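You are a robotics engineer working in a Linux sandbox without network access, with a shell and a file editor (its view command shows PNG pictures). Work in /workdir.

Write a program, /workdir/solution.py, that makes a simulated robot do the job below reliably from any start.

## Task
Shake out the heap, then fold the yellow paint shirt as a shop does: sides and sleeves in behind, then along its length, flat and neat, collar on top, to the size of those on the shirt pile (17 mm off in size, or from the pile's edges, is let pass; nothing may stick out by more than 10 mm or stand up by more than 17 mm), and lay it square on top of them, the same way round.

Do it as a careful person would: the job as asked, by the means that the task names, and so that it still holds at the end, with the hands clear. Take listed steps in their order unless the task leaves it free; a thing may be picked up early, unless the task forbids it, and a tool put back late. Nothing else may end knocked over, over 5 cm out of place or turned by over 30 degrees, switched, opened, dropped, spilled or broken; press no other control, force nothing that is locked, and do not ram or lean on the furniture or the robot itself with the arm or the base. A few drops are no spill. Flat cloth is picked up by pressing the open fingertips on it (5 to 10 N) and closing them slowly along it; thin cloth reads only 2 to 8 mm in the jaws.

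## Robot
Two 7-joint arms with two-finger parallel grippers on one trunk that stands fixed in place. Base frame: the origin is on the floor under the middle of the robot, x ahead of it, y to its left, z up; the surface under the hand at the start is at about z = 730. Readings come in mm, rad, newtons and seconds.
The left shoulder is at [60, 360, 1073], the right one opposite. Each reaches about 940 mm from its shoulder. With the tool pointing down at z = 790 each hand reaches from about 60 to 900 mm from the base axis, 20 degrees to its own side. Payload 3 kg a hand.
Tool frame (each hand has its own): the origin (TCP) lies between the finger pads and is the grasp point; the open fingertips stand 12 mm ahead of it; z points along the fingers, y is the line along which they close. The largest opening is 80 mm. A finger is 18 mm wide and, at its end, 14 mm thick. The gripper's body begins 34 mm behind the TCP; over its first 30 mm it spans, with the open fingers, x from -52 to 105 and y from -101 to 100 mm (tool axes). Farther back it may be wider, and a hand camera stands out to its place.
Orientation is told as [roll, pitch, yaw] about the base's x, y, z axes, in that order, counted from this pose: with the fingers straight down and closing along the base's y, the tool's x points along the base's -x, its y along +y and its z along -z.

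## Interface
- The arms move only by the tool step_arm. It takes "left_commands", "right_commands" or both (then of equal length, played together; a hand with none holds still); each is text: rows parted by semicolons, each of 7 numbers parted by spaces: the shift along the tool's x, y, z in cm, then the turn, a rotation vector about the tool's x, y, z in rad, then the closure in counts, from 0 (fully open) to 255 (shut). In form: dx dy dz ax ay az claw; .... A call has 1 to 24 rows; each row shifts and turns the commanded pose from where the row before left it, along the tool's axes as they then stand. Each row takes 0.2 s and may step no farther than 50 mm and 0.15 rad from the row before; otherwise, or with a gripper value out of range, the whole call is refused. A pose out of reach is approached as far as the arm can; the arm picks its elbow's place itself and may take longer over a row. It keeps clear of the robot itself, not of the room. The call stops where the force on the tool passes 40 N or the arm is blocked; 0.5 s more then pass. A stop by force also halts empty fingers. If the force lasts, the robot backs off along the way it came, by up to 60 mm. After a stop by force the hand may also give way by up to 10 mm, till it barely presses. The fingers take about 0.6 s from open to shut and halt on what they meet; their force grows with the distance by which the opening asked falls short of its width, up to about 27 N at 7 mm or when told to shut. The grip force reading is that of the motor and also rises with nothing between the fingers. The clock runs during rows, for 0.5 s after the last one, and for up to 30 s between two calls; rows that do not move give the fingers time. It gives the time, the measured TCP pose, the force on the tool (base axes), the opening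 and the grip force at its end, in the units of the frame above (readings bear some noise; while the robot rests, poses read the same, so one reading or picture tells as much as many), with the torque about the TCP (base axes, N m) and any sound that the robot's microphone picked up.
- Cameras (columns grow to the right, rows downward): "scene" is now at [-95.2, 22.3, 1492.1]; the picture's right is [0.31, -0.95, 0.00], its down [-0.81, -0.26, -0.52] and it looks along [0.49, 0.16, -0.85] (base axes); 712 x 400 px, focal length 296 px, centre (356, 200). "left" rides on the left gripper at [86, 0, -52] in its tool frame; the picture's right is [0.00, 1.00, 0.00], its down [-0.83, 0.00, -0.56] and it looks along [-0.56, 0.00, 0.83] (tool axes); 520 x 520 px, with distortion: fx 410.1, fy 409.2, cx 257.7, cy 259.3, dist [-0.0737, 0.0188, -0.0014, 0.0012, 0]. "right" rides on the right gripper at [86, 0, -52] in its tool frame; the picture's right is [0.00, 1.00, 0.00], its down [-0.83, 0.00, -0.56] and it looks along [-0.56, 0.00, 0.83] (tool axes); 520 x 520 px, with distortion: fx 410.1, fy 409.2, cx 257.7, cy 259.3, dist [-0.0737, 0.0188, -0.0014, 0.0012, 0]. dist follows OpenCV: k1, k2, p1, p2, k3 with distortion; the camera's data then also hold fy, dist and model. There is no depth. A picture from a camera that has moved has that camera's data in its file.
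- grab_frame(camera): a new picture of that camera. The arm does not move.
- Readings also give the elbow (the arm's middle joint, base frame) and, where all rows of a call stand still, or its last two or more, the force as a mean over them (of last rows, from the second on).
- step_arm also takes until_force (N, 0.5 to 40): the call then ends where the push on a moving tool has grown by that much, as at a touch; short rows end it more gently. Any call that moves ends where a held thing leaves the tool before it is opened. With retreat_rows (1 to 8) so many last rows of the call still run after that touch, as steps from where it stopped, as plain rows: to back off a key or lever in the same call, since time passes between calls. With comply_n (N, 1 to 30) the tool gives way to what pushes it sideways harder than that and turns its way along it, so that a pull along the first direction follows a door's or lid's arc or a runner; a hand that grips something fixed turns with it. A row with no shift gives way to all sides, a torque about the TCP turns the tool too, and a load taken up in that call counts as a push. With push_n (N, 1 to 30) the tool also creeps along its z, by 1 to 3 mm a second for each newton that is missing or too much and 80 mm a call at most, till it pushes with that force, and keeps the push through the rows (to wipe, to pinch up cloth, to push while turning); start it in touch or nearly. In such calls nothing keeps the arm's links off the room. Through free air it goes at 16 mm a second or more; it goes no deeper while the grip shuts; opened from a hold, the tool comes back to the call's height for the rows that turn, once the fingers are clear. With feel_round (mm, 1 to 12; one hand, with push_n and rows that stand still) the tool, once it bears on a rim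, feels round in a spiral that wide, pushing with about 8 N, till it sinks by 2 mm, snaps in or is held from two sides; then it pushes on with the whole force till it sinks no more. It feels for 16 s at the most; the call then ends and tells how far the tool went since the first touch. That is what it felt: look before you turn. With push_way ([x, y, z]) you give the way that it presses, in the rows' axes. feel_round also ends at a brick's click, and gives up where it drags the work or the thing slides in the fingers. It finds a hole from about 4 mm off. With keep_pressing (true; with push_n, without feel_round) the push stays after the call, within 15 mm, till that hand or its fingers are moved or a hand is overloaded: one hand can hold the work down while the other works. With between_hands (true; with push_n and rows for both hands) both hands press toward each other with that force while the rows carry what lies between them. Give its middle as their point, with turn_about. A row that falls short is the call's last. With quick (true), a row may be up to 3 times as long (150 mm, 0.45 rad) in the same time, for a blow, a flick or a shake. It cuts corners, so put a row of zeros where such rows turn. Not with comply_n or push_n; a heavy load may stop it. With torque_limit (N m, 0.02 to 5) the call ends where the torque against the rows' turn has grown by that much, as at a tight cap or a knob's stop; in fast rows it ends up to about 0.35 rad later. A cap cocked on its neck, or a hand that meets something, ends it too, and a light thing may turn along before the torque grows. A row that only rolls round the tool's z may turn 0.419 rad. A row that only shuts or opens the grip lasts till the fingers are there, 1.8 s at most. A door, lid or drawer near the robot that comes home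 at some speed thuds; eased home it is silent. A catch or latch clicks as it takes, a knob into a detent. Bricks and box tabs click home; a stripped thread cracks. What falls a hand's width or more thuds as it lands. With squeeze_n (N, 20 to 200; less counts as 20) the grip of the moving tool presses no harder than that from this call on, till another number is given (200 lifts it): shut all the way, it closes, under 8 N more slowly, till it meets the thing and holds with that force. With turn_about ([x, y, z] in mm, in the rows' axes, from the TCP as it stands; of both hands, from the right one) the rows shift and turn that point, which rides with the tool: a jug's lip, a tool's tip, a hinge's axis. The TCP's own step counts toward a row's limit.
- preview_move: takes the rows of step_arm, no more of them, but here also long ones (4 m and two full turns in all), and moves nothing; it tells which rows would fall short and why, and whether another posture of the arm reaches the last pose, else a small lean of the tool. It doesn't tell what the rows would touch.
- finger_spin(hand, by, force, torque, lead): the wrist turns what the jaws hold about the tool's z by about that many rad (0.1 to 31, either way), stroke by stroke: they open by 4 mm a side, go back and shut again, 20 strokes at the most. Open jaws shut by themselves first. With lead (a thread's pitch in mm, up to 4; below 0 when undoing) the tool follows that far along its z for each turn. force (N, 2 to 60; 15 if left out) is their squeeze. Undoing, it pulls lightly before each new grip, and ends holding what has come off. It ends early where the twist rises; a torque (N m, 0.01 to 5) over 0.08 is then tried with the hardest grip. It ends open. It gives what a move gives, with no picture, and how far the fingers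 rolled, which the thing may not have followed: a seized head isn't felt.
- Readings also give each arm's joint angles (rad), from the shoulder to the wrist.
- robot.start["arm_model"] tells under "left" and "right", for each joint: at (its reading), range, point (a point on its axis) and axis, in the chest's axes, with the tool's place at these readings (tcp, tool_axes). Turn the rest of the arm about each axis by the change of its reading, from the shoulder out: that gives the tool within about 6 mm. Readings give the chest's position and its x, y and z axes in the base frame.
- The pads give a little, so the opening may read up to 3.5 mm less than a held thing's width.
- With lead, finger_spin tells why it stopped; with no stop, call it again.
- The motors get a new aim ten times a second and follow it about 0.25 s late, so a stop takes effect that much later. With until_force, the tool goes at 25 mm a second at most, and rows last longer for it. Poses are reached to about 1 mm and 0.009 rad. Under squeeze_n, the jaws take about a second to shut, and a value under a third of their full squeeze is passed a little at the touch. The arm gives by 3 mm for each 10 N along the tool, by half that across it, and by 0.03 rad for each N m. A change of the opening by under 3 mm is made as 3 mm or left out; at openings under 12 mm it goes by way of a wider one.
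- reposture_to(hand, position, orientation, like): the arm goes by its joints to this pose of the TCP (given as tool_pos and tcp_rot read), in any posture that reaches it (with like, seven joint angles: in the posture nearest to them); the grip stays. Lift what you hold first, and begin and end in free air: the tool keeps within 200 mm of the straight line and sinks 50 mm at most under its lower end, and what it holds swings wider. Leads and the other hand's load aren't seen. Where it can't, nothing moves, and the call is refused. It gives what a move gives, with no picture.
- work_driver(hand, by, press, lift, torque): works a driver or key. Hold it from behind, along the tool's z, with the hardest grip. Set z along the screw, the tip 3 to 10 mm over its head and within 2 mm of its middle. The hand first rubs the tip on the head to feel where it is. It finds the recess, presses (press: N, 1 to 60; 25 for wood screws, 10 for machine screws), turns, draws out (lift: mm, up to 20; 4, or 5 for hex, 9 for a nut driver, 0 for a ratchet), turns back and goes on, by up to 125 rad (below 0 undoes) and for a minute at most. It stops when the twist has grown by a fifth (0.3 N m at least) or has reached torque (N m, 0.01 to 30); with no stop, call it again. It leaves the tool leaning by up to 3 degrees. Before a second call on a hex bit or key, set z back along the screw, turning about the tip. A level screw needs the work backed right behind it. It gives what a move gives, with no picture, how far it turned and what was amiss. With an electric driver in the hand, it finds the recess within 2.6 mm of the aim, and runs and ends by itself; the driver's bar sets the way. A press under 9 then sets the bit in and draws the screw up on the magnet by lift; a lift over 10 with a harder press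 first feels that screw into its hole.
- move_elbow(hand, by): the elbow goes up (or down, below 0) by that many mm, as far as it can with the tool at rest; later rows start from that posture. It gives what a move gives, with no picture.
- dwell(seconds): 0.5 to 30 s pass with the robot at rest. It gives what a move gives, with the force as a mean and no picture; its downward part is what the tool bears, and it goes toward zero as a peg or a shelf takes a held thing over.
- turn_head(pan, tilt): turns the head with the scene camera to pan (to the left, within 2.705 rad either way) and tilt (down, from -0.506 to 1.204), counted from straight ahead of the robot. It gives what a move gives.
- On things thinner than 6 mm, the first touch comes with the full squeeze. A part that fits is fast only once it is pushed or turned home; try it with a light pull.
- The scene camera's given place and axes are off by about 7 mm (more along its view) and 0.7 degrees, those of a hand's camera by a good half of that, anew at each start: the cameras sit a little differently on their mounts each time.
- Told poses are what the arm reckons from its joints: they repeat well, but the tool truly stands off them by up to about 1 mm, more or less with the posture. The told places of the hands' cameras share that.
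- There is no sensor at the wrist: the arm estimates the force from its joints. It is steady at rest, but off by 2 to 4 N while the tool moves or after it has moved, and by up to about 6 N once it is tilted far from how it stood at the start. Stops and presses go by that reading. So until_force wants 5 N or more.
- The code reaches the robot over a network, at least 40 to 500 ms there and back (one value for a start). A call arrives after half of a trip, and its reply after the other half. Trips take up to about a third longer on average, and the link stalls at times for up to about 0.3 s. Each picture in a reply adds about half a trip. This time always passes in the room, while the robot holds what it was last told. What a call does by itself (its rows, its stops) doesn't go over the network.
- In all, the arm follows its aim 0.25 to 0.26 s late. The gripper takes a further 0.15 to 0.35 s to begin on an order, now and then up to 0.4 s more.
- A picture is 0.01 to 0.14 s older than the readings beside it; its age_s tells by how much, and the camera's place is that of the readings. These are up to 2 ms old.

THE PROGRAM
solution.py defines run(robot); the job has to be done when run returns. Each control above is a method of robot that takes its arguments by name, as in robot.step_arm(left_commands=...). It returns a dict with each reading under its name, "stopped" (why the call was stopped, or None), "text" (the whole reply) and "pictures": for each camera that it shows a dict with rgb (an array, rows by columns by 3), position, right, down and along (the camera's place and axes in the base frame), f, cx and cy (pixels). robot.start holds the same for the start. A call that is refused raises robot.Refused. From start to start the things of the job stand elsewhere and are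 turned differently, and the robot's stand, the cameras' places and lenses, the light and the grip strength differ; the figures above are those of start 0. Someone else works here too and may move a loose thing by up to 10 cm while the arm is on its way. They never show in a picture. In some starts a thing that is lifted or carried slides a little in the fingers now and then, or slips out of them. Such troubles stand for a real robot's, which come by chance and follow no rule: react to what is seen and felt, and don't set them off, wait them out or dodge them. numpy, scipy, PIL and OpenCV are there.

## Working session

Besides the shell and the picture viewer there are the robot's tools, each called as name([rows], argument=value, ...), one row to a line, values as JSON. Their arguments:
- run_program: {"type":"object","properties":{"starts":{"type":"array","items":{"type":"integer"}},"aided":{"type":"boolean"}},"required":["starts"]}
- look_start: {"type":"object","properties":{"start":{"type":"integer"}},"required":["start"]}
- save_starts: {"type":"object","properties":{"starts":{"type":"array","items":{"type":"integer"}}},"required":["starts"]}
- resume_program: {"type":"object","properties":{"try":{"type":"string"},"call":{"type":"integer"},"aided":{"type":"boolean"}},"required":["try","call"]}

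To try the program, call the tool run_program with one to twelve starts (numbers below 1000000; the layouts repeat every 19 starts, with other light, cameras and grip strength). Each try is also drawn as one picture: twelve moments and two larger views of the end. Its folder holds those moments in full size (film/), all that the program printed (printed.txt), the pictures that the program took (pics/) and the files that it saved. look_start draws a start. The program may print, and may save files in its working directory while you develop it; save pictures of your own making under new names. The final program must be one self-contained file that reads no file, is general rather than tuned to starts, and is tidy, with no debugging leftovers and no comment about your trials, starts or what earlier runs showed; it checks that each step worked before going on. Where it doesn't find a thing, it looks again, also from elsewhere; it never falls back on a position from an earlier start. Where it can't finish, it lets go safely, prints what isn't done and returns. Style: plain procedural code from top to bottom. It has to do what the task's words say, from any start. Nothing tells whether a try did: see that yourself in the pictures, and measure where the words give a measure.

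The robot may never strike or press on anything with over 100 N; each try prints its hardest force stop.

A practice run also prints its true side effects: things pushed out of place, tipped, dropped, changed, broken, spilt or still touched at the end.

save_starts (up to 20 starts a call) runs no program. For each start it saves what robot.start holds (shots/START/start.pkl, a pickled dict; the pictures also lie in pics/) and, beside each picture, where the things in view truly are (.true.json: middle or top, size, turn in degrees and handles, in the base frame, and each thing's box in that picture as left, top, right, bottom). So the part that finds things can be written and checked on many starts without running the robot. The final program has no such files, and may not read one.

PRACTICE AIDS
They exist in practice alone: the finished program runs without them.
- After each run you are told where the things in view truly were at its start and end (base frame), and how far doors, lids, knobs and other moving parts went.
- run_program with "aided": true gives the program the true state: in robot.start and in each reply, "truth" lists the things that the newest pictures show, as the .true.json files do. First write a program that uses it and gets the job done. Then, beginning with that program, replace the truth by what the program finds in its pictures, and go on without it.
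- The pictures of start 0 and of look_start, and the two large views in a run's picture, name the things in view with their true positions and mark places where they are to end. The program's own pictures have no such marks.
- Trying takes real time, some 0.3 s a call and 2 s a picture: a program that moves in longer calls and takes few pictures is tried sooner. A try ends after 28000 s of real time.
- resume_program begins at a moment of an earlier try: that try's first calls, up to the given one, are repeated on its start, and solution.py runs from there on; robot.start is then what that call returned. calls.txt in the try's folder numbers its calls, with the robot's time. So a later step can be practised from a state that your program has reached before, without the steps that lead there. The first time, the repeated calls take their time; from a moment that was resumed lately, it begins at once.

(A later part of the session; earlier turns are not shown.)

```bash
cd /workdir; for s in 0 1 2 3 6 8 9 11 12 15 16 17; do echo "#### $s"; grep -E "^(SETBACK|PILE|PUSH|SURVEY|CRASH)" runs/015_start$s/log.txt | cut -c1-230 | sed "s/'length.*'height': 35.0//; s/'length': [0-9.]*, 'width': [0-9.]*, 'height': [0-9.]*//g"; done
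```

```text
#### 0
SURVEY 200.0 -50.0
PILE start [('purp', [666.0, -536.0, 761.0], -82.0), ('teal', [668.0, -540.0, 740.0], -85.0)]
SETBACK r2 stopped in row 5 (right hand): the force on the tool passed its limit at 42 N (the readings are from after the stop); the commanded pose is now the measured one
SETBACK turn stopped in row 14 (right hand): the force on the tool passed its limit at 40 N (the readings are from after the stop); the commanded pose is now the measured one
SETBACK r3 stopped in row 5 (left hand): the force on the tool passed its limit at 40 N (the readings are from after the stop); the commanded pose is now the measured one
SETBACK slv stopped in row 2 (left hand): the force on the tool passed its limit at 40 N (the readings are from after the stop); the commanded pose is now the measured one
SETBACK s1 stopped in row 4 (left hand): the force on the tool passed its limit at 40 N (the readings are from after the stop); the commanded pose is now the measured one
SETBACK s2 stopped in row 1 (right hand): the force on the tool passed its limit at 40 N (the readings are from after the stop); the commanded pose is now the measured one
SETBACK len stopped in row 1 (left hand): the force on the tool passed its limit at 40 N (the readings are from after the stop); the commanded pose is now the measured one
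PUSH {'middle': [664.1, -534.8], 'axis': [0.99, 0.141], } {'middle': [591.8, -285.0], 'axis': [1.0, 0.022], }
PILE after [('purp', [610.0, -286.0, 761.0], -85.0), ('teal', [612.0, -288.0, 740.0], -87.0)]
SETBACK pick stopped in row 1 (right hand): the force on the tool passed its limit at 40 N (the readings are from after the stop); the commanded pose is now the measured one
PUSH {'middle': [607.9, -284.1], 'axis': [0.995, 0.1], } {'middle': [664.1, -534.8], 'axis': [0.99, 0.141], }
SETBACK ret stopped in row 4 (right hand): the force on the tool passed its limit at 40 N (the readings are from after the stop); the commanded pose is now the measured one
#### 1
SURVEY 252.0 -29.63177819139696
PILE start [('purp', [656.0, -439.0, 761.0], -59.0), ('teal', [658.0, -450.0, 740.0], -61.0)]
SETBACK r2 stopped in row 5 (left hand): the force on the tool passed its limit at 40 N (the readings are from after the stop); the commanded pose is now the measured one
SETBACK turn stopped in row 22 (left hand): the force on the tool passed its limit at 40 N (the readings are from after the stop); the commanded pose is now the measured one
SETBACK r3 stopped in row 5 (right hand): the force on the tool passed its limit at 40 N (the readings are from after the stop); the commanded pose is now the measured one
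SETBACK slv stopped in row 2 (left hand): the force on the tool passed its limit at 40 N (the readings are from after the stop); the commanded pose is now the measured one
SETBACK s1 stopped in row 1 (right hand): the force on the tool passed its limit at 40 N (the readings are from after the stop); the commanded pose is now the measured one
SETBACK s2 stopped in row 4 (left hand): the force on the tool passed its limit at 40 N (the readings are from after the stop); the commanded pose is now the measured one
SETBACK len stopped in row 1 (left hand): the force on the tool passed its limit at 40 N (the readings are from after the stop); the commanded pose is now the measured one
PUSH {'middle': [656.7, -439.8], 'axis': [0.841, 0.541], } {'middle': [594.5, -232.4], 'axis': [1.0, 0.011], }
PILE after [('purp', [590.0, -232.0, 761.0], -86.0), ('teal', [593.0, -236.0, 740.0], -88.0)]
SETBACK pick stopped in row 1 (left hand): the force on the tool passed its limit at 40 N (the readings are from after the stop); the commanded pose is now the measured one
PUSH {'middle': [589.6, -231.6], 'axis': [0.997, 0.075], } {'middle': [656.7, -439.8], 'axis': [0.841, 0.541], }
SETBACK ret stopped in row 6 (right hand): the force on the tool passed its limit at 40 N (the readings are from after the stop); the commanded pose is now the measured one
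#### 2
SURVEY 200.0 -50.0
PILE start [('purp', [579.0, -509.0, 761.0], -123.0), ('teal', [572.0, -511.0, 740.0], -126.0)]
PUSH {'middle': [579.1, -509.6], 'axis': [0.847, -0.532], } {'middle': [601.8, -285.0], 'axis': [0.999, 0.039], }
PILE after [('purp', [602.0, -286.0, 761.0], -85.0), ('teal', [603.0, -289.0, 740.0], -87.0)]
SETBACK pick stopped in row 1 (left hand): the force on the tool passed its limit at 40 N (the readings are from after the stop); the commanded pose is now the measured one
PUSH {'middle': [601.7, -286.3], 'axis': [0.995, 0.102], } {'middle': [579.1, -509.6], 'axis': [0.847, -0.532], }
SETBACK ret stopped in row 8 (right hand): the force on the tool passed its limit at 40 N (the readings are from after the stop); the commanded pose is now the measured one
#### 3
SURVEY 300.0 -50.0
PILE start [('purp', [726.0, -529.0, 761.0], -56.0), ('teal', [728.0, -540.0, 740.0], -59.0)]
SETBACK r2 stopped in row 5 (right hand): the force on the tool passed its limit at 40 N (the readings are from after the stop); the commanded pose is now the measured one
SETBACK turn stopped in row 16 (right hand): the force on the tool passed its limit at 40 N (the readings are from after the stop); the commanded pose is now the measured one
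SETBACK r3 stopped in row 1 (right hand): the force on the tool passed its limit at 40 N (the readings are from after the stop); the commanded pose is now the measured one
SETBACK slv stopped in row 7 (left hand): the force on the tool passed its limit at 40 N (the readings are from after the stop); the commanded pose is now the measured one
SETBACK s1 stopped in row 1 (left hand): the force on the tool passed its limit at 40 N (the readings are from after the stop); the commanded pose is now the measured one
SETBACK s2 stopped in row 1 (right hand): the force on the tool passed its limit at 40 N (the readings are from after the stop); the commanded pose is now the measured one
PUSH {'middle': [725.7, -531.8], 'axis': [0.814, 0.581], } {'middle': [597.2, -285.0], 'axis': [1.0, 0.02], }
PILE after [('purp', [610.0, -285.0, 761.0], -86.0), ('teal', [613.0, -288.0, 740.0], -87.0)]
SETBACK pick stopped in row 1 (right hand): the force on the tool passed its limit at 40 N (the readings are from after the stop); the commanded pose is now the measured one
PUSH {'middle': [608.0, -286.3], 'axis': [0.996, 0.091], } {'middle': [725.7, -531.8], 'axis': [0.814, 0.581], }
SETBACK ret stopped in row 6 (right hand): the force on the tool passed its limit at 40 N (the readings are from after the stop); the commanded pose is now the measured one
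#### 6
SURVEY 248.0 -50.0
PILE start [('purp', [731.0, -506.0, 761.0], -81.0), ('teal', [733.0, -508.0, 740.0], -84.0)]
SETBACK slv stopped in row 2 (left hand): the force on the tool passed its limit at 40 N (the readings are from after the stop); the commanded pose is now the measured one
SETBACK s1 stopped in row 1 (right hand): the force on the tool passed its limit at 40 N (the readings are from after the stop); the commanded pose is now the measured one
SETBACK len stopped in row 1 (right hand): the force on the tool passed its limit at 40 N (the readings are from after the stop); the commanded pose is now the measured one
PUSH {'middle': [728.5, -506.5], 'axis': [0.986, 0.164], } {'middle': [633.5, -317.2], 'axis': [0.992, 0.125], }
PILE after [('purp', [660.0, -314.0, 761.0], -79.0), ('teal', [661.0, -313.0, 740.0], -81.0)]
PUSH {'middle': [633.5, -317.2], 'axis': [0.992, 0.125], } {'middle': [595.0, -317.2], 'axis': [0.992, 0.125], }
PILE after [('purp', [599.0, -316.0, 761.0], -83.0), ('teal', [609.0, -319.0, 740.0], -84.0)]
SETBACK pick stopped in row 1 (left hand): the force on the tool passed its limit at 40 N (the readings are from after the stop); the commanded pose is now the measured one
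CRASH Traceback (most recent call last):
#### 8
SURVEY 300.0 -50.0
PILE start [('purp', [820.0, -499.0, 761.0], -79.0), ('teal', [822.0, -501.0, 740.0], -81.0)]
PUSH {'middle': [820.1, -501.2], 'axis': [0.975, 0.221], } {'middle': [689.8, -285.0], 'axis': [0.975, 0.221], }
SETBACK fetch stopped in row 11 (right hand): the force on the tool passed its limit at 40 N (the readings are from after the stop); the commanded pose is now the measured one
SETBACK pick stopped in row 1 (right hand): the force on the tool passed its limit at 40 N (the readings are from after the stop); the commanded pose is now the measured one
PUSH {'middle': [595.0, -285.0], 'axis': [0.975, 0.221], } {'middle': [689.8, -285.0], 'axis': [0.975, 0.221], }
PILE after [('purp', [789.0, -374.0, 761.0], -91.0), ('teal', [795.0, -412.0, 740.0], -97.0)]
PUSH {'middle': [689.8, -285.0], 'axis': [0.975, 0.221], } {'middle': [820.1, -501.2], 'axis': [0.975, 0.221], }
SETBACK ret stopped in row 12 (right hand): the force on the tool passed its limit at 40 N (the readings are from after the stop); the commanded pose is now the measured one
#### 9
SURVEY 200.0 -50.0
PILE start [('purp', [592.0, -507.0, 761.0], -57.0), ('teal', [595.0, -518.0, 740.0], -60.0)]
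PUSH {'middle': [591.2, -506.0], 'axis': [0.835, 0.55], } {'middle': [564.0, -285.0], 'axis': [1.0, -0.018], }
PILE after [('purp', [551.0, -286.0, 761.0], -88.0), ('teal', [552.0, -292.0, 740.0], -90.0)]
SETBACK pick stopped in row 1 (left hand): the force on the tool passed its limit at 40 N (the readings are from after the stop); the commanded pose is now the measured one
SETBACK lay a move was out of reach
PUSH {'middle': [550.1, -284.6], 'axis': [0.999, 0.049], } {'middle': [591.2, -506.0], 'axis': [0.835, 0.55], }
SETBACK ret stopped in row 6 (right hand): the force on the tool passed its limit at 40 N (the readings are from after the stop); the commanded pose is now the measured one
#### 11
SURVEY 200.0 -29.37713865586113
PILE start [('purp', [634.0, -423.0, 761.0], -71.0), ('teal', [636.0, -428.0, 740.0], -74.0)]
PUSH {'middle': [631.0, -424.3], 'axis': [0.948, 0.319], }
PILE after [('purp', [597.0, -263.0, 761.0], -87.0), ('teal', [599.0, -268.0, 740.0], -88.0)]
SETBACK pick stopped in row 1 (left hand): the force on the tool passed its limit at 40 N (the readings are from after the stop); the commanded pose is now the measured one
PUSH {'middle': [594.1, -263.7], 'axis': [0.998, 0.06], }
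SETBACK ret stopped in row 6 (right hand): the force on the tool passed its limit at 40 N (the readings are from after the stop); the commanded pose is now the measured one
#### 12
SURVEY 200.0 -50.0
PILE start [('purp', [465.0, -575.0, 761.0], -108.0), ('teal', [460.0, -582.0, 740.0], -110.0)]
PUSH {'middle': [464.5, -575.0], 'axis': [0.956, -0.293], } {'middle': [572.7, -285.0], 'axis': [1.0, -0.017], }
PILE after [('purp', [555.0, -286.0, 761.0], -88.0), ('teal', [556.0, -290.0, 740.0], -90.0)]
SETBACK pick stopped in row 1 (left hand): the force on the tool passed its limit at 40 N (the readings are from after the stop); the commanded pose is now the measured one
SETBACK lay a move was out of reach
PUSH {'middle': [554.1, -286.2], 'axis': [0.999, 0.046], } {'middle': [464.5, -575.0], 'axis': [0.956, -0.293], }
SETBACK ret stopped in row 5 (right hand): the force on the tool passed its limit at 40 N (the readings are from after the stop); the commanded pose is now the measured one
#### 15
SURVEY 350.0 -50.0
PILE start [('purp', [812.0, -539.0, 761.0], -113.0), ('teal', [806.0, -541.0, 740.0], -116.0)]
SETBACK r2 stopped in row 5 (left hand): the force on the tool passed its limit at 40 N (the readings are from after the stop); the commanded pose is now the measured one
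SETBACK turn stopped in row 15 (left hand): the force on the tool passed its limit at 40 N (the readings are from after the stop); the commanded pose is now the measured one
SETBACK r3 stopped in row 5 (left hand): the force on the tool passed its limit at 40 N (the readings are from after the stop); the commanded pose is now the measured one
SETBACK slv stopped in row 2 (left hand): the force on the tool passed its limit at 40 N (the readings are from after the stop); the commanded pose is now the measured one
SETBACK s1 stopped in row 1 (left hand): the force on the tool passed its limit at 40 N (the readings are from after the stop); the commanded pose is now the measured one
SETBACK s2 stopped in row 4 (left hand): the force on the tool passed its limit at 40 N (the readings are from after the stop); the commanded pose is now the measured one
SETBACK len stopped in row 1 (right hand): the force on the tool passed its limit at 40 N (the readings are from after the stop); the commanded pose is now the measured one
PUSH {'middle': [809.7, -536.9], 'axis': [0.918, -0.398], }
PILE after [('purp', [802.0, -285.0, 761.0], -78.0), ('teal', [803.0, -284.0, 740.0], -80.0)]
PUSH {'middle': [791.8, -285.0], 'axis': [0.989, 0.151], }
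SETBACK fetch a move was out of reach
SETBACK pick stopped in row 1 (left hand): the force on the tool passed its limit at 40 N (the readings are from after the stop); the commanded pose is now the measured one
PUSH {'middle': [595.0, -285.0], 'axis': [0.989, 0.151], }
PILE after [('purp', [802.0, -285.0, 761.0], -78.0), ('teal', [803.0, -284.0, 740.0], -80.0)]
PUSH {'middle': [791.8, -285.0], 'axis': [0.989, 0.151], }
SETBACK ret stopped in row 5 (right hand): the force on the tool passed its limit at 40 N (the readings are from after the stop); the commanded pose is now the measured one
#### 16
SURVEY 301.0 -50.0
PILE start [('purp', [740.0, -593.0, 761.0], -82.0), ('teal', [742.0, -596.0, 740.0], -84.0)]
PUSH {'middle': [737.8, -592.8], 'axis': [0.99, 0.144], } {'middle': [598.5, -285.0], 'axis': [0.998, 0.065], }
PILE after [('purp', [628.0, -285.0, 761.0], -83.0), ('teal', [629.0, -286.0, 740.0], -86.0)]
SETBACK pick stopped in row 1 (left hand): the force on the tool passed its limit at 40 N (the readings are from after the stop); the commanded pose is now the measured one
PUSH {'middle': [626.2, -284.0], 'axis': [0.992, 0.124], } {'middle': [737.8, -592.8], 'axis': [0.99, 0.144], }
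SETBACK ret stopped in row 6 (right hand): the force on the tool passed its limit at 40 N (the readings are from after the stop); the commanded pose is now the measured one
#### 17
SURVEY 203.0 -50.0
PILE start [('purp', [507.0, -568.0, 761.0], -65.0), ('teal', [509.0, -578.0, 740.0], -68.0)]
PUSH {'middle': [507.9, -569.6], 'axis': [0.904, 0.427], }
PILE after [('purp', [461.0, -287.0, 761.0], -76.0), ('teal', [463.0, -286.0, 740.0], -78.0)]
SETBACK fetch the pile did not follow the push
SETBACK pick stopped in row 1 (right hand): the force on the tool passed its limit at 40 N (the readings are from after the stop); the commanded pose is now the measured one
SETBACK lay a move was out of reach
CRASH Traceback (most recent call last):
```

```bash
cd /workdir && for s in 2 9; do sed -n '/== pick/,$p' runs/015_start$s/log.txt | grep -v "^     T\|^TRUTH" | cut -c1-210; done; sed -n '/== fetch/,/== pick/p' runs/015_start8/log.txt | grep -v "^     T\|^TRUTH" | cut -c1-210 | tail -22
```

```text
== pick
[49] t=77.4 real=274 reposture_to  <lambda>>hands_up>unwind
     l [560.0, 220.4, 1130.1] aim [ 560.   220.1 1130.2] F [-0.3, 0.8, 0.5] w 0.0 q [ 0.  -0.1  0.2  2.1  0.   1.2 -1.3] ey 340.0
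     r [559.8, -249.6, 1149.8] aim [ 602.1 -135.1 1063.9] F [1.1, -0.4, 0.9] w 0.0 q [-1.4  0.5  1.9  2.  -0.6  1.5 -0.9] ey -461.1
[50] t=78.7 real=276 reposture_to  <lambda>>hands_up>unwind
     l [559.5, 150.4, 1150.3] aim [ 560.   220.1 1130.2] F [0.2, 3.5, -0.1] w 0.0 q [ 0.1  0.   0.4  1.8 -0.2  1.4 -1. ] ey 322.0
     r [559.4, -250.2, 1149.8] aim [ 559.8 -249.6 1149.8] F [0.6, -0.3, 0.5] w 0.0 q [-1.4  0.5  1.9  2.  -0.6  1.5 -0.9] ey -462.1
[51] t=81.1 real=279 step_arm  <lambda>>pick_up>pinch
     l [533.7, 18.4, 853.3] aim [532.   18.  853.9] F [-1.0, 2.4, 0.4] w 47.8 q [ 0.1  0.5  0.5  2.2 -0.   0.4 -1. ] ey 306.0
     r [531.5, -114.9, 851.8] aim [ 532. -115.  852.] F [-0.2, 0.6, 1.0] w 47.5 q [-0.6  0.7  1.1  2.2 -0.9  0.8 -0.5] ey -434.0
[52] t=82.6 real=281 step_arm  <lambda>>pick_up>pinch
     l [533.5, 18.0, 752.6] aim [532.   18.  752.6] F [-2.1, 0.6, -0.7] w 47.8 q [ 0.2  0.7  0.4  2.1 -0.1  0.2 -1. ] ey 285.0
     r [531.4, -115.2, 750.9] aim [ 532.  -115.   750.7] F [1.1, 0.6, -0.2] w 47.5 q [-0.4  0.9  0.8  2.1 -1.1  0.7 -0.4] ey -419.8
[53] t=83.5 real=282 step_arm  <lambda>>pick_up>pinch
     l [533.5, 18.2, 749.0] aim [532.   18.  749.3] F [-0.4, 0.9, 0.7] w 47.8 q [ 0.2  0.7  0.4  2.1 -0.1  0.2 -1. ] ey 284.0
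     r [531.2, -115.1, 747.9] aim [ 532.  -115.   747.6] F [1.0, 0.3, 0.6] w 47.5 q [-0.4  0.9  0.8  2.1 -1.1  0.7 -0.4] ey -419.9
[54] t=84.3 real=283 step_arm  <lambda>>pick_up>pinch
     l [533.4, 18.3, 745.2] aim [532.   18.  745.7] F [1.1, 0.3, 0.3] w 47.8 q [ 0.2  0.7  0.4  2.1 -0.1  0.2 -1. ] ey 283.0
     r [531.1, -115.1, 745.1] aim [ 532.  -115.   744.6] F [0.6, 0.9, 0.6] w 47.5 q [-0.4  0.9  0.8  2.1 -1.1  0.7 -0.4] ey -419.2
[55] t=85.2 real=285 step_arm  <lambda>>pick_up>pinch
     l [533.6, 18.2, 743.8] aim [532.   18.  741.9] F [-0.6, 2.8, 5.4] w 48.1 q [ 0.2  0.7  0.4  2.1 -0.1  0.2 -1. ] ey 282.9
     r [531.0, -114.3, 742.5] aim [ 532.  -115.   741.8] F [0.7, 1.3, 1.1] w 47.5 q [-0.4  0.9  0.8  2.1 -1.1  0.7 -0.3] ey -418.2
[56] t=86.1 real=286 step_arm  <lambda>>pick_up>pinch
     l [533.6, 18.2, 743.8] aim [532.   18.  741.9] F [-0.3, 2.7, 5.1] w 48.1 q [ 0.2  0.7  0.4  2.1 -0.1  0.2 -1. ] ey 283.0
     r [531.8, -114.5, 742.4] aim [ 532.  -115.   739.2] F [0.2, -0.1, 8.3] w 47.5 q [-0.4  0.9  0.8  2.1 -1.1  0.7 -0.3] ey -418.2
[57] t=87.3 real=287 step_arm  pick_up>pinch>set_opening
     l [534.0, 18.5, 743.8] aim [532.   18.  741.9] F [-0.8, 0.3, -0.5] w 11.9 q [ 0.2  0.7  0.4  2.1 -0.1  0.2 -1. ] ey 284.1
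     r [531.1, -114.8, 742.4] aim [ 532.  -115.   739.2] F [0.8, 0.2, 0.7] w 0.0 q [-0.4  0.9  0.8  2.1 -1.1  0.7 -0.4] ey -418.9
     ! stopped in row 1 (left hand): the force on the tool passed its limit at 40 N (the readings are from after the stop); the commanded pose is now the measured one
SETBACK pick stopped in row 1 (left hand): the force on the tool passed its limit at 40 N (the readings are from after the stop); the commanded pose is now the measured one
[58] t=88.6 real=289 step_arm  _run_code>step>set_opening
     l [534.5, 18.3, 743.9] aim [534.   18.5 743.8] F [0.1, 0.3, -0.4] w 30.0 q [ 0.2  0.7  0.4  2.1 -0.1  0.2 -1. ] ey 284.1
     r [531.2, -114.6, 742.5] aim [ 531.1 -114.8  742.4] F [1.2, 0.5, -0.1] w 30.0 q [-0.4  0.9  0.8  2.1 -1.1  0.7 -0.4] ey -418.9
[59] t=89.9 real=291 step_arm  _run_module_as_main>_run_code>step
     l [534.0, 18.0, 843.7] aim [534.   18.5 843.8] F [-0.5, 1.8, -2.7] w 30.0 q [ 0.1  0.5  0.5  2.2 -0.1  0.4 -1. ] ey 306.9
     r [530.9, -114.5, 841.1] aim [ 531.1 -114.8  842.4] F [1.5, 0.8, -0.2] w 30.0 q [-0.6  0.7  1.1  2.2 -0.9  0.8 -0.5] ey -433.1
[60] t=92.1 real=293 reposture_to  step>hands_up>unwind
     l [533.9, 17.8, 843.7] aim [534.   18.4 843.8] F [-0.5, 1.2, -1.0] w 30.0 q [ 0.1  0.5  0.5  2.2 -0.1  0.4 -1. ] ey 307.0
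     r [560.1, -250.2, 1149.9] aim [ 531.  -114.7  842. ] F [0.2, 1.8, 1.1] w 30.0 q [-1.4  0.5  1.9  2.  -0.6  1.5 -0.9] ey -461.2
[61] t=94.4 real=296 reposture_to  step>hands_up>unwind
     l [559.8, 150.5, 1150.2] aim [534.   18.4 843.8] F [0.0, 1.5, -1.0] w 30.0 q [ 0.   0.   0.5  1.8 -0.2  1.4 -1. ] ey 321.9
     r [560.3, -249.9, 1149.9] aim [ 560.1 -250.2 1149.9] F [-0.1, 1.2, 0.3] w 30.0 q [-1.4  0.5  1.9  2.  -0.6  1.5 -0.9] ey -459.9
[62] t=95.7 real=298 step_arm  step>hands_up>set_opening
     l [559.7, 150.2, 1150.2] aim [ 559.8  150.5 1150.2] F [-0.2, 1.8, -0.7] w 0.0 q [ 0.   0.   0.5  1.8 -0.2  1.4 -1. ] ey 321.8
     r [560.2, -249.9, 1149.9] aim [ 560.1 -250.2 1149.9] F [-0.2, 1.3, 0.4] w 0.0 q [-1.4  0.5  1.9  2.  -0.6  1.5 -0.9] ey -459.9
== lay
[63] t=99.9 real=302 step_arm  _run_code>step>lay_on
     l [717.8, -205.5, 1015.0] aim [ 717.  -206.3 1015.3] F [-0.6, 0.3, -3.0] w 0.0 q [ 0.5  0.9  0.4  1.  -0.7  0.8 -0.4] ey 180.8
     r [730.2, -337.6, 1013.8] aim [ 730.4 -338.5 1013.5] F [-0.5, 0.2, -1.6] w 0.0 q [-1.1  0.7  1.3  2.  -1.1  0.6 -0.9] ey -536.0
[64] t=104.9 real=309 step_arm  _run_code>step>lay_on
     l [508.0, -228.3, 799.3] aim [ 508.1 -227.6  801.3] F [0.9, 1.9, -2.9] w 0.0 q [ 0.8  0.8  0.1  1.6 -1.1  0.4  0.4] ey 139.1
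     r [521.4, -359.5, 798.9] aim [ 521.5 -359.8  799.5] F [0.7, 0.7, -1.3] w 0.0 q [-1.3  0.8  1.   2.5 -2.2  0.4 -0.1] ey -583.0
[65] t=106.4 real=310 step_arm  step>lay_on>set_opening
     l [508.0, -228.4, 799.5] aim [ 508.1 -227.6  801.3] F [0.8, 1.9, -2.8] w 28.1 q [ 0.8  0.8  0.1  1.6 -1.1  0.4  0.4] ey 139.1
     r [521.3, -359.5, 798.9] aim [ 521.5 -359.8  799.5] F [0.7, 0.7, -1.2] w 28.1 q [-1.3  0.8  1.   2.5 -2.2  0.4 -0.1] ey -583.0
[66] t=109.4 real=314 step_arm  _run_code>step>lay_on
     l [449.7, -233.6, 895.5] aim [ 450.3 -233.4  896.8] F [-1.0, 0.4, -0.3] w 28.1 q [ 0.4  0.8  0.7  1.7 -0.4  0.7 -0.3] ey 218.0
     r [463.6, -365.0, 894.3] aim [ 463.8 -365.7  894.9] F [0.0, 1.0, -0.5] w 28.1 q [-1.7  0.5  1.6  2.6 -0.7  0.8 -1.2] ey -514.0
== insp
[67] t=111.8 real=317 reposture_to  <lambda>>park_left>unwind
     l [559.6, 220.2, 1130.7] aim [ 450.1 -233.5  896.4] F [0.8, 1.4, -1.3] w 28.1 q [ 0.  -0.1  0.2  2.1  0.   1.2 -1.3] ey 339.9
     r [463.7, -365.3, 894.0] aim [ 463.7 -365.5  894.7] F [-0.6, 1.1, -0.3] w 28.1 q [-1.7  0.5  1.6  2.6 -0.7  0.8 -1.2] ey -514.0
[68] t=113.8 real=320 step_arm  step><lambda>>pile_pictures
     r [601.7, -274.5, 1079.8] aim [ 601.7 -274.9 1080.3] F [-0.4, 1.4, -0.8] w 0.0 q [-1.   0.2  1.4  2.  -0.5  1.3 -1. ] ey -386.0
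[69] t=113.8 real=322 grab_frame right <lambda>>pile_pictures>picture_from
[70] t=115.5 real=324 step_arm  step><lambda>>pile_pictures
     r [601.7, -137.5, 1063.2] aim [ 601.7 -136.6 1064.1] F [0.4, 0.4, 0.7] w 0.0 q [-0.1  0.6  1.   1.6 -1.   1.9 -0.7] ey -322.1
[71] t=115.5 real=325 grab_frame right <lambda>>pile_pictures>picture_from
KEEP 5 pile
== ret
[72] t=118.7 real=329 reposture_to  return_pile>hands_up>unwind
     l [560.3, 219.9, 1130.1] aim [ 559.8  220.  1130.6] F [0.7, 1.7, -2.4] w 28.1 q [ 0.  -0.1  0.2  2.1  0.   1.2 -1.3] ey 340.3
     r [560.1, -250.0, 1149.5] aim [ 601.7 -136.8 1063.8] F [1.1, -0.2, 0.8] w 0.0 q [-1.4  0.5  1.9  2.  -0.6  1.5 -0.9] ey -460.9
[73] t=120.0 real=331 reposture_to  return_pile>hands_up>unwind
     l [560.4, 150.0, 1149.5] aim [ 559.8  220.  1130.6] F [-0.8, 2.7, -2.9] w 28.1 q [ 0.1  0.   0.4  1.8 -0.2  1.4 -1. ] ey 322.1
     r [560.1, -250.3, 1149.5] aim [ 560.1 -250.  1149.5] F [1.0, 0.6, 0.2] w 0.0 q [-1.4  0.5  1.9  2.  -0.6  1.5 -0.9] ey -460.9
[74] t=121.3 real=333 step_arm  return_pile>hands_up>set_opening
     l [560.3, 149.7, 1150.0] aim [ 560.4  150.  1149.5] F [-0.7, 1.3, -0.6] w 0.0 q [ 0.1  0.   0.4  1.8 -0.2  1.4 -1. ] ey 322.1
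     r [560.2, -249.9, 1149.5] aim [ 560.1 -250.  1149.5] F [1.4, 0.6, 0.0] w 0.0 q [-1.4  0.5  1.9  2.  -0.6  1.5 -0.9] ey -461.0
[75] t=122.6 real=334 reposture_to  return_pile>park_left>unwind
     l [560.1, 220.4, 1129.6] aim [ 560.4  149.9 1149.7] F [0.7, 1.7, -0.7] w 0.0 q [ 0.  -0.1  0.2  2.1  0.   1.2 -1.3] ey 340.1
     r [560.3, -249.7, 1149.4] aim [ 560.1 -250.  1149.5] F [1.7, 0.3, 0.2] w 0.0 q [-1.4  0.5  1.9  2.  -0.6  1.5 -0.9] ey -460.0
PUSH {'middle': [601.7, -286.3], 'axis': [0.995, 0.102], 'length': 220.3, 'width': 180.1, 'height': 36.0} {'middle': [579.1, -509.6], 'axis': [0.847, -0.532], 'length': 220.5, 'width': 179.7, 'height': 36.0}
[76] t=126.0 real=338 step_arm  return_pile>push_pile>push_pile
     r [589.1, -163.8, 754.6] aim [ 589.3 -164.9  754. ] F [-0.3, 1.6, 0.3] w 79.9 q [-0.1  0.9  0.7  1.8 -1.2  1.4 -0.4] ey -335.8
[77] t=128.2 real=342 step_arm  return_pile>push_pile>push_pile
     r [624.9, -258.7, 759.0] aim [ 640.9 -411.3  884. ] F [0.3, 1.5, 1.0] w 79.9 q [-0.2  0.9  0.7  1.7 -1.2  1.4 -0.4] ey -378.9
     ! stopped in row 8 (right hand): the force on the tool passed its limit at 40 N (the readings are from after the stop); the commanded pose is now the measured one
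SETBACK ret stopped in row 8 (right hand): the force on the tool passed its limit at 40 N (the readings are from after the stop); the commanded pose is now the measured one
[78] t=129.7 real=345 step_arm  _run_code>step>set_opening
     l [559.9, 219.8, 1129.9] aim [ 560.   219.7 1129.9] F [-0.9, 2.4, -1.8] w 30.0 q [ 0.  -0.1  0.2  2.1  0.   1.2 -1.3] ey 340.1
     r [625.1, -258.3, 759.5] aim [ 624.9 -258.7  759. ] F [0.8, 2.2, 1.1] w 29.7 q [-0.2  0.9  0.7  1.7 -1.2  1.4 -0.4] ey -378.9
[79] t=131.0 real=346 step_arm  _run_module_as_main>_run_code>step
     l [560.0, 219.3, 1229.2] aim [ 560.   219.7 1229.9] F [-0.7, 1.6, -3.8] w 30.0 q [ 0.  -0.1  0.2  1.8  0.   1.5 -1.3] ey 340.8
     r [625.2, -258.6, 859.9] aim [ 624.9 -258.7  859. ] F [0.8, 1.5, 0.8] w 29.7 q [-0.3  0.7  0.8  1.8 -1.1  1.5 -0.5] ey -383.1
[80] t=133.7 real=349 reposture_to  step>hands_up>unwind
     l [560.2, 219.5, 1229.7] aim [ 560.   219.6 1229.7] F [-0.5, 1.8, -1.9] w 30.0 q [ 0.  -0.1  0.2  1.8  0.   1.5 -1.3] ey 341.0
     r [560.3, -250.1, 1149.8] aim [ 625.  -258.7  859.3] F [1.2, 0.6, 0.0] w 29.7 q [-1.4  0.5  1.9  2.  -0.6  1.5 -0.9] ey -461.9
[81] t=135.1 real=351 reposture_to  step>hands_up>unwind
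     l [559.7, 149.8, 1150.1] aim [ 560.   219.6 1229.7] F [0.7, 2.6, 0.1] w 30.0 q [ 0.1  0.   0.4  1.8 -0.2  1.4 -1. ] ey 321.9
     r [560.2, -250.5, 1149.8] aim [ 560.3 -250.1 1149.8] F [1.6, -0.2, -0.5] w 29.7 q [-1.4  0.5  1.9  2.  -0.6  1.5 -0.9] ey -461.9
[82] t=136.4 real=353 step_arm  step>hands_up>set_opening
     l [559.7, 150.0, 1150.0] aim [ 559.7  149.8 1150.1] F [0.6, 2.7, 0.3] w 0.0 q [ 0.1  0.   0.4  1.8 -0.2  1.4 -1. ] ey 321.9
     r [560.3, -249.7, 1149.9] aim [ 560.3 -250.1 1149.8] F [1.4, -0.2, -0.6] w 0.0 q [-1.4  0.5  1.9  2.  -0.6  1.5 -0.9] ey -462.1
== insp2
[83] t=139.0 real=355 step_arm  step>pile_pictures
     r [579.2, -496.7, 1081.0] aim [ 579.4 -497.9 1080.3] F [0.3, 1.0, -0.3] w 0.0 q [-1.7  0.6  1.8  2.1 -1.   1.4 -1.1] ey -542.0
[84] t=139.0 real=356 grab_frame right step>pile_pictures>picture_from
[85] t=140.9 real=359 step_arm  step>pile_pictures
     r [579.1, -358.7, 1064.2] aim [ 579.4 -359.6 1064.1] F [0.8, 1.1, 0.8] w 0.0 q [-1.1  0.3  1.5  2.1 -1.   1.5 -0.8] ey -413.1
[86] t=140.9 real=360 grab_frame right step>pile_pictures>picture_from
KEEP 6 pile
== pick
[49] t=76.0 real=280 reposture_to  <lambda>>hands_up>unwind
     l [560.0, 220.2, 1129.7] aim [ 560.  220. 1130.] F [-0.8, -1.0, 0.6] w 0.0 q [ 0.  -0.1  0.2  2.1  0.   1.2 -1.3] ey 340.0
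     r [559.8, -250.2, 1150.4] aim [ 564.1 -135.4 1064.1] F [1.2, 0.2, 2.4] w 0.0 q [-1.4  0.5  1.9  2.  -0.6  1.5 -0.9] ey -461.1
[50] t=77.3 real=282 reposture_to  <lambda>>hands_up>unwind
     l [560.2, 150.2, 1149.8] aim [ 560.  220. 1130.] F [0.2, 0.9, 0.5] w 0.0 q [ 0.1  0.   0.4  1.8 -0.2  1.4 -1. ] ey 322.1
     r [559.9, -250.6, 1150.3] aim [ 559.8 -250.2 1150.4] F [1.0, -0.1, 3.5] w 0.0 q [-1.4  0.5  1.9  2.  -0.6  1.5 -0.9] ey -461.1
[51] t=79.6 real=285 step_arm  <lambda>>pick_up>pinch
     l [530.7, 18.1, 855.1] aim [532.   18.  853.9] F [0.3, -1.2, 0.9] w 48.5 q [ 0.1  0.5  0.5  2.2 -0.   0.4 -1. ] ey 304.8
     r [532.0, -115.3, 852.2] aim [ 532. -115.  852.] F [0.8, 0.9, 4.4] w 48.5 q [-0.6  0.7  1.1  2.2 -0.9  0.8 -0.5] ey -433.0
[52] t=81.0 real=287 step_arm  <lambda>>pick_up>pinch
     l [531.0, 19.3, 752.2] aim [532.   18.  752.6] F [-0.3, -0.4, 0.9] w 48.5 q [ 0.2  0.7  0.4  2.1 -0.1  0.2 -1. ] ey 283.9
     r [532.5, -115.5, 750.2] aim [ 532.  -115.   750.7] F [2.1, 1.4, 2.7] w 48.5 q [-0.4  0.9  0.8  2.1 -1.1  0.7 -0.4] ey -421.9
[53] t=81.8 real=290 step_arm  <lambda>>pick_up>pinch
     l [531.1, 19.5, 748.8] aim [532.   18.  748.9] F [0.3, -0.5, 0.8] w 48.5 q [ 0.2  0.7  0.4  2.1 -0.1  0.2 -1. ] ey 283.0
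     r [532.7, -115.6, 747.1] aim [ 532.  -115.   746.9] F [2.5, 1.4, 3.4] w 48.5 q [-0.4  0.9  0.8  2.1 -1.1  0.7 -0.4] ey -421.0
[54] t=82.7 real=292 step_arm  <lambda>>pick_up>pinch
     l [530.9, 19.4, 744.7] aim [532.   18.  745.5] F [0.0, -0.1, 1.6] w 48.5 q [ 0.2  0.7  0.4  2.1 -0.1  0.2 -1. ] ey 281.9
     r [532.7, -115.6, 743.4] aim [ 532.  -115.   743.8] F [2.8, 0.3, 2.4] w 48.5 q [-0.4  0.9  0.8  2.1 -1.1  0.7 -0.4] ey -420.1
[55] t=83.5 real=293 step_arm  <lambda>>pick_up>pinch
     l [530.9, 19.4, 744.0] aim [532.   18.  741.4] F [-1.2, 1.1, 9.1] w 48.5 q [ 0.2  0.7  0.4  2.1 -0.1  0.2 -1. ] ey 281.0
     r [533.0, -115.9, 742.2] aim [ 532.  -115.   740.1] F [0.6, 0.0, 10.1] w 48.5 q [-0.4  0.9  0.8  2.1 -1.1  0.7 -0.4] ey -419.8
[56] t=84.5 real=295 step_arm  pick_up>pinch>set_opening
     l [530.6, 19.5, 744.0] aim [532.   18.  741.4] F [2.0, -0.2, 1.5] w 41.1 q [ 0.2  0.7  0.4  2.1 -0.1  0.2 -1. ] ey 281.1
     r [533.6, -115.6, 742.4] aim [ 532.  -115.   740.1] F [2.9, -0.1, 1.4] w 0.0 q [-0.4  0.9  0.8  2.1 -1.1  0.7 -0.4] ey -419.8
     ! stopped in row 1 (left hand): the force on the tool passed its limit at 40 N (the readings are from after the stop); the commanded pose is now the measured one
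SETBACK pick stopped in row 1 (left hand): the force on the tool passed its limit at 40 N (the readings are from after the stop); the commanded pose is now the measured one
[57] t=85.8 real=297 step_arm  _run_code>step>set_opening
     l [530.5, 19.5, 744.0] aim [530.6  19.5 744. ] F [0.9, -0.3, -0.2] w 30.3 q [ 0.2  0.7  0.4  2.1 -0.1  0.2 -1. ] ey 281.1
     r [533.5, -115.6, 742.2] aim [ 533.6 -115.6  742.4] F [2.6, 0.6, 1.7] w 30.0 q [-0.4  0.9  0.8  2.1 -1.1  0.7 -0.4] ey -419.8
[58] t=87.0 real=299 step_arm  _run_module_as_main>_run_code>step
     l [531.2, 19.5, 842.7] aim [530.6  19.5 844. ] F [-0.4, -0.4, -0.8] w 30.3 q [ 0.1  0.5  0.5  2.2 -0.   0.4 -1. ] ey 304.9
     r [533.1, -116.8, 842.0] aim [ 533.6 -115.6  842.4] F [3.6, -0.3, 4.1] w 30.0 q [-0.6  0.7  1.1  2.2 -0.9  0.8 -0.5] ey -434.0
[59] t=89.2 real=302 reposture_to  step>hands_up>unwind
     l [531.0, 19.4, 843.1] aim [530.8  19.5 843.6] F [-0.6, -0.2, -0.1] w 30.3 q [ 0.1  0.5  0.5  2.2 -0.   0.4 -1. ] ey 304.9
     r [560.2, -250.2, 1150.2] aim [ 533.5 -116.   842.3] F [0.5, 0.4, 2.4] w 30.0 q [-1.4  0.5  1.9  2.  -0.6  1.5 -0.9] ey -460.9
[60] t=91.4 real=305 reposture_to  step>hands_up>unwind
     l [560.4, 150.1, 1150.1] aim [530.8  19.5 843.6] F [1.2, -0.4, -0.4] w 30.3 q [ 0.   0.   0.4  1.8 -0.2  1.4 -1. ] ey 322.0
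     r [560.4, -249.9, 1150.0] aim [ 560.2 -250.2 1150.2] F [0.9, -2.0, 1.0] w 30.0 q [-1.4  0.5  1.9  2.  -0.6  1.5 -0.9] ey -459.9
[61] t=92.8 real=306 step_arm  step>hands_up>set_opening
     l [560.4, 149.8, 1150.2] aim [ 560.4  150.1 1150.1] F [1.2, -0.5, -0.3] w 0.0 q [ 0.   0.   0.4  1.8 -0.2  1.4 -1. ] ey 322.0
     r [560.3, -249.9, 1150.0] aim [ 560.2 -250.2 1150.2] F [0.9, -2.1, 1.0] w 0.0 q [-1.4  0.5  1.9  2.  -0.6  1.5 -0.9] ey -459.9
== lay
[62] t=96.5 real=311 step_arm  _run_code>step>lay_on
     l [668.7, -210.4, 1014.1] aim [ 669.5 -210.8 1015.3] F [0.1, -1.0, -2.6] w 0.0 q [ 0.5  0.8  0.4  1.3 -0.7  0.7 -0.4] ey 198.0
     r [676.0, -343.6, 1013.6] aim [ 675.9 -343.5 1013.5] F [4.1, 0.3, 5.1] w 0.0 q [-1.4  0.7  1.4  2.2 -1.2  0.6 -0.8] ey -543.0
[63] t=100.7 real=316 step_arm  _run_code>step>lay_on
     l [459.0, -221.3, 801.3] aim [ 459.7 -221.1  801.3] F [0.0, -1.5, -0.8] w 0.0 q [ 0.9  0.8  0.1  1.8 -1.2  0.3  0.5] ey 139.9
     r [467.7, -354.5, 799.2] aim [ 466.1 -353.8  799.5] F [2.7, -0.1, 2.7] w 0.0 q [-1.4  0.8  1.1  2.6 -2.3  0.5  0.1] ey -591.8
[64] t=101.9 real=318 step_arm  step>lay_on>set_opening
     l [458.8, -221.0, 801.1] aim [ 459.7 -221.1  801.3] F [-0.3, -1.8, -0.1] w 28.1 q [ 0.9  0.8  0.1  1.8 -1.2  0.3  0.5] ey 139.9
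     r [467.7, -354.5, 799.3] aim [ 466.1 -353.8  799.5] F [2.7, -0.1, 2.6] w 28.1 q [-1.4  0.8  1.1  2.6 -2.3  0.5  0.1] ey -591.8
[65] t=104.3 real=321 step_arm  _run_code>step>lay_on
     l [401.2, -223.6, 858.0] aim [ 401.7 -223.8  896.8] F [0.3, -1.8, 0.3] w 28.1 q [ 0.5  0.7  0.5  1.9 -0.7  0.4 -0. ] ey 197.0
     r [410.6, -357.6, 838.0] aim [ 408.2 -356.6  894.9] F [2.5, -0.9, 4.3] w 28.1 q [-1.6  0.3  1.3  2.8 -1.6  0.2 -0.4] ey -468.9
     ! right hand out of reach, approached as far as the arm can: row 8 (row 8: the arm would meet the robot's body; short by 18.0 mm and 0.105 rad)
SETBACK lay a move was out of reach
[66] t=105.7 real=323 step_arm  _run_code>step>set_opening
     l [401.4, -223.8, 858.0] aim [ 401.2 -223.6  858. ] F [0.3, -0.9, 0.8] w 31.1 q [ 0.5  0.7  0.5  1.9 -0.7  0.4 -0. ] ey 195.8
     r [410.6, -357.6, 838.1] aim [ 410.6 -357.6  838. ] F [2.3, -0.8, 4.4] w 31.1 q [-1.6  0.3  1.3  2.8 -1.6  0.2 -0.4] ey -468.9
[67] t=109.8 real=328 step_arm  _run_module_as_main>_run_code>step
     l [401.2, -223.6, 958.2] aim [ 401.3 -223.7  958. ] F [0.2, 0.3, 0.2] w 31.1 q [ 0.4  0.5  0.6  1.9 -0.5  0.6 -0.2] ey 228.1
     r [410.0, -357.5, 939.2] aim [ 410.6 -357.6  938. ] F [2.6, -0.1, 2.6] w 31.1 q [ 0.4 -0.5 -0.6  3.  -0.6  0.4 -1.2] ey -442.1
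[68] t=111.8 real=330 reposture_to  step>hands_up>unwind
     l [560.3, 150.9, 1150.4] aim [ 401.2 -223.6  958.1] F [-0.3, -0.2, -0.6] w 31.1 q [-0.   0.   0.5  1.8 -0.2  1.4 -1. ] ey 322.1
     r [410.3, -357.8, 938.9] aim [ 410.4 -357.6  938.4] F [1.7, 0.5, 2.6] w 31.1 q [ 0.4 -0.5 -0.6  3.  -0.6  0.4 -1.2] ey -441.0
[69] t=116.7 real=337 reposture_to  step>hands_up>unwind
     l [560.5, 149.8, 1150.1] aim [ 560.3  150.9 1150.4] F [0.9, -0.3, 0.6] w 31.1 q [-0.   0.   0.5  1.8 -0.2  1.4 -1. ] ey 322.0
     r [560.3, -249.9, 1150.7] aim [ 410.4 -357.6  938.4] F [1.1, -0.5, 2.5] w 31.1 q [-1.4  0.5  1.9  2.  -0.6  1.5 -0.9] ey -459.9
[70] t=117.9 real=338 step_arm  step>hands_up>set_opening
     l [560.4, 149.9, 1150.1] aim [ 560.3  150.9 1150.4] F [1.0, -0.4, 0.6] w 0.0 q [-0.   0.   0.5  1.8 -0.2  1.4 -1. ] ey 322.0
     r [560.1, -249.7, 1150.6] aim [ 560.3 -249.9 1150.7] F [2.3, 0.2, 3.4] w 0.0 q [-1.4  0.5  1.9  2.  -0.6  1.5 -0.9] ey -461.9
== insp
[71] t=119.2 real=339 reposture_to  <lambda>>park_left>unwind
     l [560.0, 219.8, 1130.0] aim [ 560.3  150.6 1150.3] F [0.9, -0.9, -0.9] w 0.0 q [ 0.1 -0.1  0.2  2.1  0.   1.2 -1.3] ey 341.2
     r [560.2, -250.5, 1150.6] aim [ 560.2 -249.8 1150.7] F [2.5, -0.2, 3.4] w 0.0 q [-1.4  0.5  1.9  2.  -0.6  1.5 -0.9] ey -461.9
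[72] t=120.2 real=341 step_arm  step><lambda>>pile_pictures
     r [549.4, -273.2, 1079.1] aim [ 550.1 -273.2 1080.3] F [1.6, 1.2, 2.6] w 0.0 q [-1.4  0.5  1.8  2.1 -0.7  1.4 -0.8] ey -463.0
[73] t=120.2 real=342 grab_frame right <lambda>>pile_pictures>picture_from
[74] t=121.9 real=344 step_arm  step><lambda>>pile_pictures
     r [550.1, -135.8, 1064.2] aim [ 550.1 -134.9 1064.1] F [1.4, -0.6, 3.5] w 0.0 q [-0.3  0.5  1.1  1.7 -0.9  1.9 -0.6] ey -336.9
[75] t=121.9 real=345 grab_frame right <lambda>>pile_pictures>picture_from
KEEP 5 pile
== ret
[76] t=124.7 real=349 reposture_to  return_pile>hands_up>unwind
     l [560.1, 220.2, 1130.3] aim [ 560.   219.7 1130. ] F [-0.3, 0.4, 0.9] w 0.0 q [ 0.1 -0.1  0.2  2.1  0.   1.2 -1.3] ey 341.2
     r [560.0, -249.9, 1150.2] aim [ 550.1 -135.1 1064.1] F [1.5, -0.3, 1.1] w 0.0 q [-1.4  0.5  1.9  2.  -0.6  1.5 -0.9] ey -460.0
[77] t=126.0 real=351 reposture_to  return_pile>hands_up>unwind
     l [560.0, 150.4, 1149.8] aim [ 560.   219.7 1130. ] F [0.0, 1.1, 0.3] w 0.0 q [ 0.2  0.   0.3  1.8 -0.2  1.4 -1. ] ey 322.2
     r [559.9, -250.1, 1150.2] aim [ 560.  -249.9 1150.2] F [1.0, -0.7, 2.9] w 0.0 q [-1.4  0.5  1.9  2.  -0.6  1.5 -0.9] ey -460.0
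[78] t=127.2 real=353 reposture_to  return_pile>park_left>unwind
     l [559.7, 220.1, 1129.8] aim [ 560.   150.4 1149.8] F [0.0, -0.9, -0.1] w 0.0 q [ 0.1 -0.1  0.2  2.1  0.   1.2 -1.3] ey 340.9
     r [560.1, -249.7, 1150.2] aim [ 560.  -249.9 1150.2] F [2.4, -0.5, 2.6] w 0.0 q [-1.4  0.5  1.9  2.  -0.6  1.5 -0.9] ey -460.0
PUSH {'middle': [550.1, -284.6], 'axis': [0.999, 0.049], 'length': 219.1, 'width': 179.6, 'height': 36.0} {'middle': [591.2, -506.0], 'axis': [0.835, 0.55], 'length': 220.4, 'width': 182.5, 'height': 34.0}
[79] t=130.4 real=356 step_arm  return_pile>push_pile>push_pile
     r [543.5, -162.6, 754.2] aim [ 544.2 -162.9  754. ] F [3.5, -2.3, 2.0] w 79.9 q [-0.1  0.9  0.7  1.9 -1.2  1.4 -0.3] ey -338.1
[80] t=132.1 real=360 step_arm  return_pile>push_pile>push_pile
     r [530.8, -233.2, 755.8] aim [ 527.5 -409.3  884. ] F [0.6, 0.2, 3.2] w 79.9 q [-0.3  0.8  0.7  2.2 -1.3  1.2 -0.3] ey -375.0
     ! stopped in row 6 (right hand): the force on the tool passed its limit at 40 N (the readings are from after the stop); the commanded pose is now the measured one
SETBACK ret stopped in row 6 (right hand): the force on the tool passed its limit at 40 N (the readings are from after the stop); the commanded pose is now the measured one
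[81] t=133.6 real=363 step_arm  _run_code>step>set_opening
     l [560.1, 220.1, 1130.0] aim [ 560.1  219.9 1130. ] F [0.2, -0.1, 0.6] w 30.0 q [ 0.1 -0.1  0.2  2.1  0.   1.2 -1.3] ey 340.9
     r [530.7, -233.1, 755.8] aim [ 530.8 -233.2  755.8] F [0.2, -0.4, 2.7] w 30.0 q [-0.3  0.8  0.7  2.2 -1.3  1.2 -0.3] ey -375.0
[82] t=134.8 real=365 step_arm  _run_module_as_main>_run_code>step
     l [560.0, 220.0, 1229.4] aim [ 560.1  220.  1230. ] F [0.1, -0.8, -0.1] w 30.0 q [ 0.1 -0.1  0.2  1.8  0.   1.5 -1.3] ey 342.0
     r [531.0, -233.1, 855.5] aim [ 530.8 -233.2  855.8] F [3.6, -1.5, 3.5] w 30.0 q [-0.4  0.5  0.9  2.2 -1.1  1.2 -0.5] ey -375.0
[83] t=137.3 real=369 reposture_to  step>hands_up>unwind
     l [560.1, 220.0, 1229.6] aim [ 560.1  220.  1229.8] F [0.0, 0.2, 0.2] w 30.0 q [ 0.1 -0.1  0.2  1.8  0.   1.5 -1.3] ey 342.0
     r [559.8, -250.4, 1149.7] aim [ 530.9 -233.2  855.7] F [2.6, -0.6, 3.8] w 30.0 q [-1.4  0.5  1.9  2.  -0.6  1.5 -0.9] ey -459.9
[84] t=138.6 real=371 reposture_to  step>hands_up>unwind
     l [560.1, 149.8, 1149.6] aim [ 560.1  220.  1229.8] F [0.1, 1.0, 0.3] w 30.0 q [ 0.2  0.   0.3  1.8 -0.2  1.4 -1. ] ey 322.1
     r [559.6, -250.5, 1150.0] aim [ 559.8 -250.4 1149.7] F [1.2, -1.4, 2.6] w 30.0 q [-1.4  0.5  1.9  2.  -0.6  1.5 -0.9] ey -460.0
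[85] t=139.8 real=372 step_arm  step>hands_up>set_opening
     l [560.5, 150.0, 1149.7] aim [ 560.1  149.8 1149.6] F [0.0, 0.8, 0.5] w 0.0 q [ 0.2  0.   0.3  1.8 -0.2  1.4 -1. ] ey 322.1
     r [559.9, -250.2, 1149.9] aim [ 559.8 -250.4 1149.7] F [1.3, -1.7, 2.1] w 0.0 q [-1.4  0.5  1.9  2.  -0.6  1.5 -0.9] ey -460.0
== insp2
[86] t=141.8 real=375 step_arm  step>pile_pictures
     r [591.4, -495.4, 1080.0] aim [ 591.4 -495.4 1080.3] F [1.3, 1.0, 2.2] w 0.0 q [-1.6  0.6  1.7  2.  -1.   1.4 -1.2] ey -540.0
[87] t=141.8 real=376 grab_frame right step>pile_pictures>picture_from
[88] t=143.4 real=378 step_arm  step>pile_pictures
     r [591.0, -357.2, 1064.3] aim [ 591.4 -357.1 1064.1] F [2.1, -1.0, 3.6] w 0.0 q [-1.   0.3  1.4  2.  -1.   1.6 -0.8] ey -420.9
[89] t=143.4 real=379 grab_frame right step>pile_pictures>picture_from
KEEP 6 pile
[42] t=64.1 real=278 step_arm  fetch_pile>push_pile>push_pile
     r [847.9, -619.9, 761.7] aim [ 847.  -619.8  761.8] F [-1.1, -0.1, 1.8] w 80.1 q [-0.7  1.6  1.   0.7 -1.1  1.  -1.9] ey -516.1
[43] t=66.7 real=282 step_arm  fetch_pile>push_pile>push_pile
     r [780.0, -496.1, 762.7] aim [ 715.3 -397.8  884. ] F [-2.1, -0.4, 1.2] w 79.8 q [-0.8  1.3  1.   1.3 -1.2  1.1 -1.5] ey -550.2
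     ! stopped in row 11 (right hand): the force on the tool passed its limit at 40 N (the readings are from after the stop); the commanded pose is now the measured one
SETBACK fetch stopped in row 11 (right hand): the force on the tool passed its limit at 40 N (the readings are from after the stop); the commanded pose is now the measured one
[44] t=68.1 real=285 step_arm  _run_code>step>set_opening
     l [559.7, 219.9, 1130.2] aim [ 559.8  219.9 1130.1] F [0.9, 1.3, -0.8] w 29.9 q [ 0.  -0.1  0.2  2.1  0.   1.2 -1.3] ey 338.8
     r [780.0, -496.1, 763.1] aim [ 780.  -496.1  762.7] F [-0.4, -1.6, 2.8] w 30.4 q [-0.8  1.3  1.   1.3 -1.2  1.1 -1.5] ey -550.1
[45] t=69.5 real=287 step_arm  _run_module_as_main>_run_code>step
     l [559.7, 220.0, 1229.8] aim [ 559.8  219.9 1230.1] F [2.2, 1.5, -0.3] w 29.9 q [ 0.  -0.1  0.2  1.8  0.   1.5 -1.3] ey 340.0
     r [779.7, -495.4, 862.6] aim [ 780.  -496.1  862.7] F [-0.1, -0.6, 0.9] w 30.4 q [-0.9  1.2  1.1  1.3 -1.1  1.2 -1.5] ey -553.2
[46] t=70.8 real=289 reposture_to  step>hands_up>unwind
     l [559.9, 150.0, 1149.6] aim [ 559.7  219.9 1230. ] F [1.9, 3.3, -0.5] w 29.9 q [ 0.1  0.   0.4  1.8 -0.2  1.4 -1. ] ey 322.1
     r [779.7, -496.1, 862.0] aim [ 779.9 -495.9  862.7] F [-1.1, -0.6, 0.4] w 30.4 q [-0.9  1.2  1.1  1.3 -1.1  1.2 -1.5] ey -554.0
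[47] t=72.9 real=292 reposture_to  step>hands_up>unwind
     l [559.7, 150.0, 1149.5] aim [ 559.9  150.  1149.6] F [2.3, 3.3, -0.4] w 29.9 q [ 0.1  0.   0.4  1.8 -0.2  1.4 -1. ] ey 322.1
     r [559.7, -250.4, 1150.1] aim [ 779.9 -495.9  862.7] F [0.0, -0.8, 0.7] w 30.4 q [-1.4  0.5  1.9  2.  -0.6  1.5 -0.9] ey -461.0
[48] t=74.1 real=294 step_arm  step>hands_up>set_opening
     l [559.8, 150.0, 1149.5] aim [ 559.9  150.  1149.6] F [2.3, 3.2, -0.2] w 0.0 q [ 0.1  0.   0.4  1.8 -0.2  1.4 -1. ] ey 322.0
     r [559.7, -250.1, 1150.2] aim [ 559.7 -250.4 1150.1] F [-0.3, -0.8, 0.6] w 0.0 q [-1.4  0.5  1.9  2.  -0.6  1.5 -0.9] ey -461.0
== pick
```

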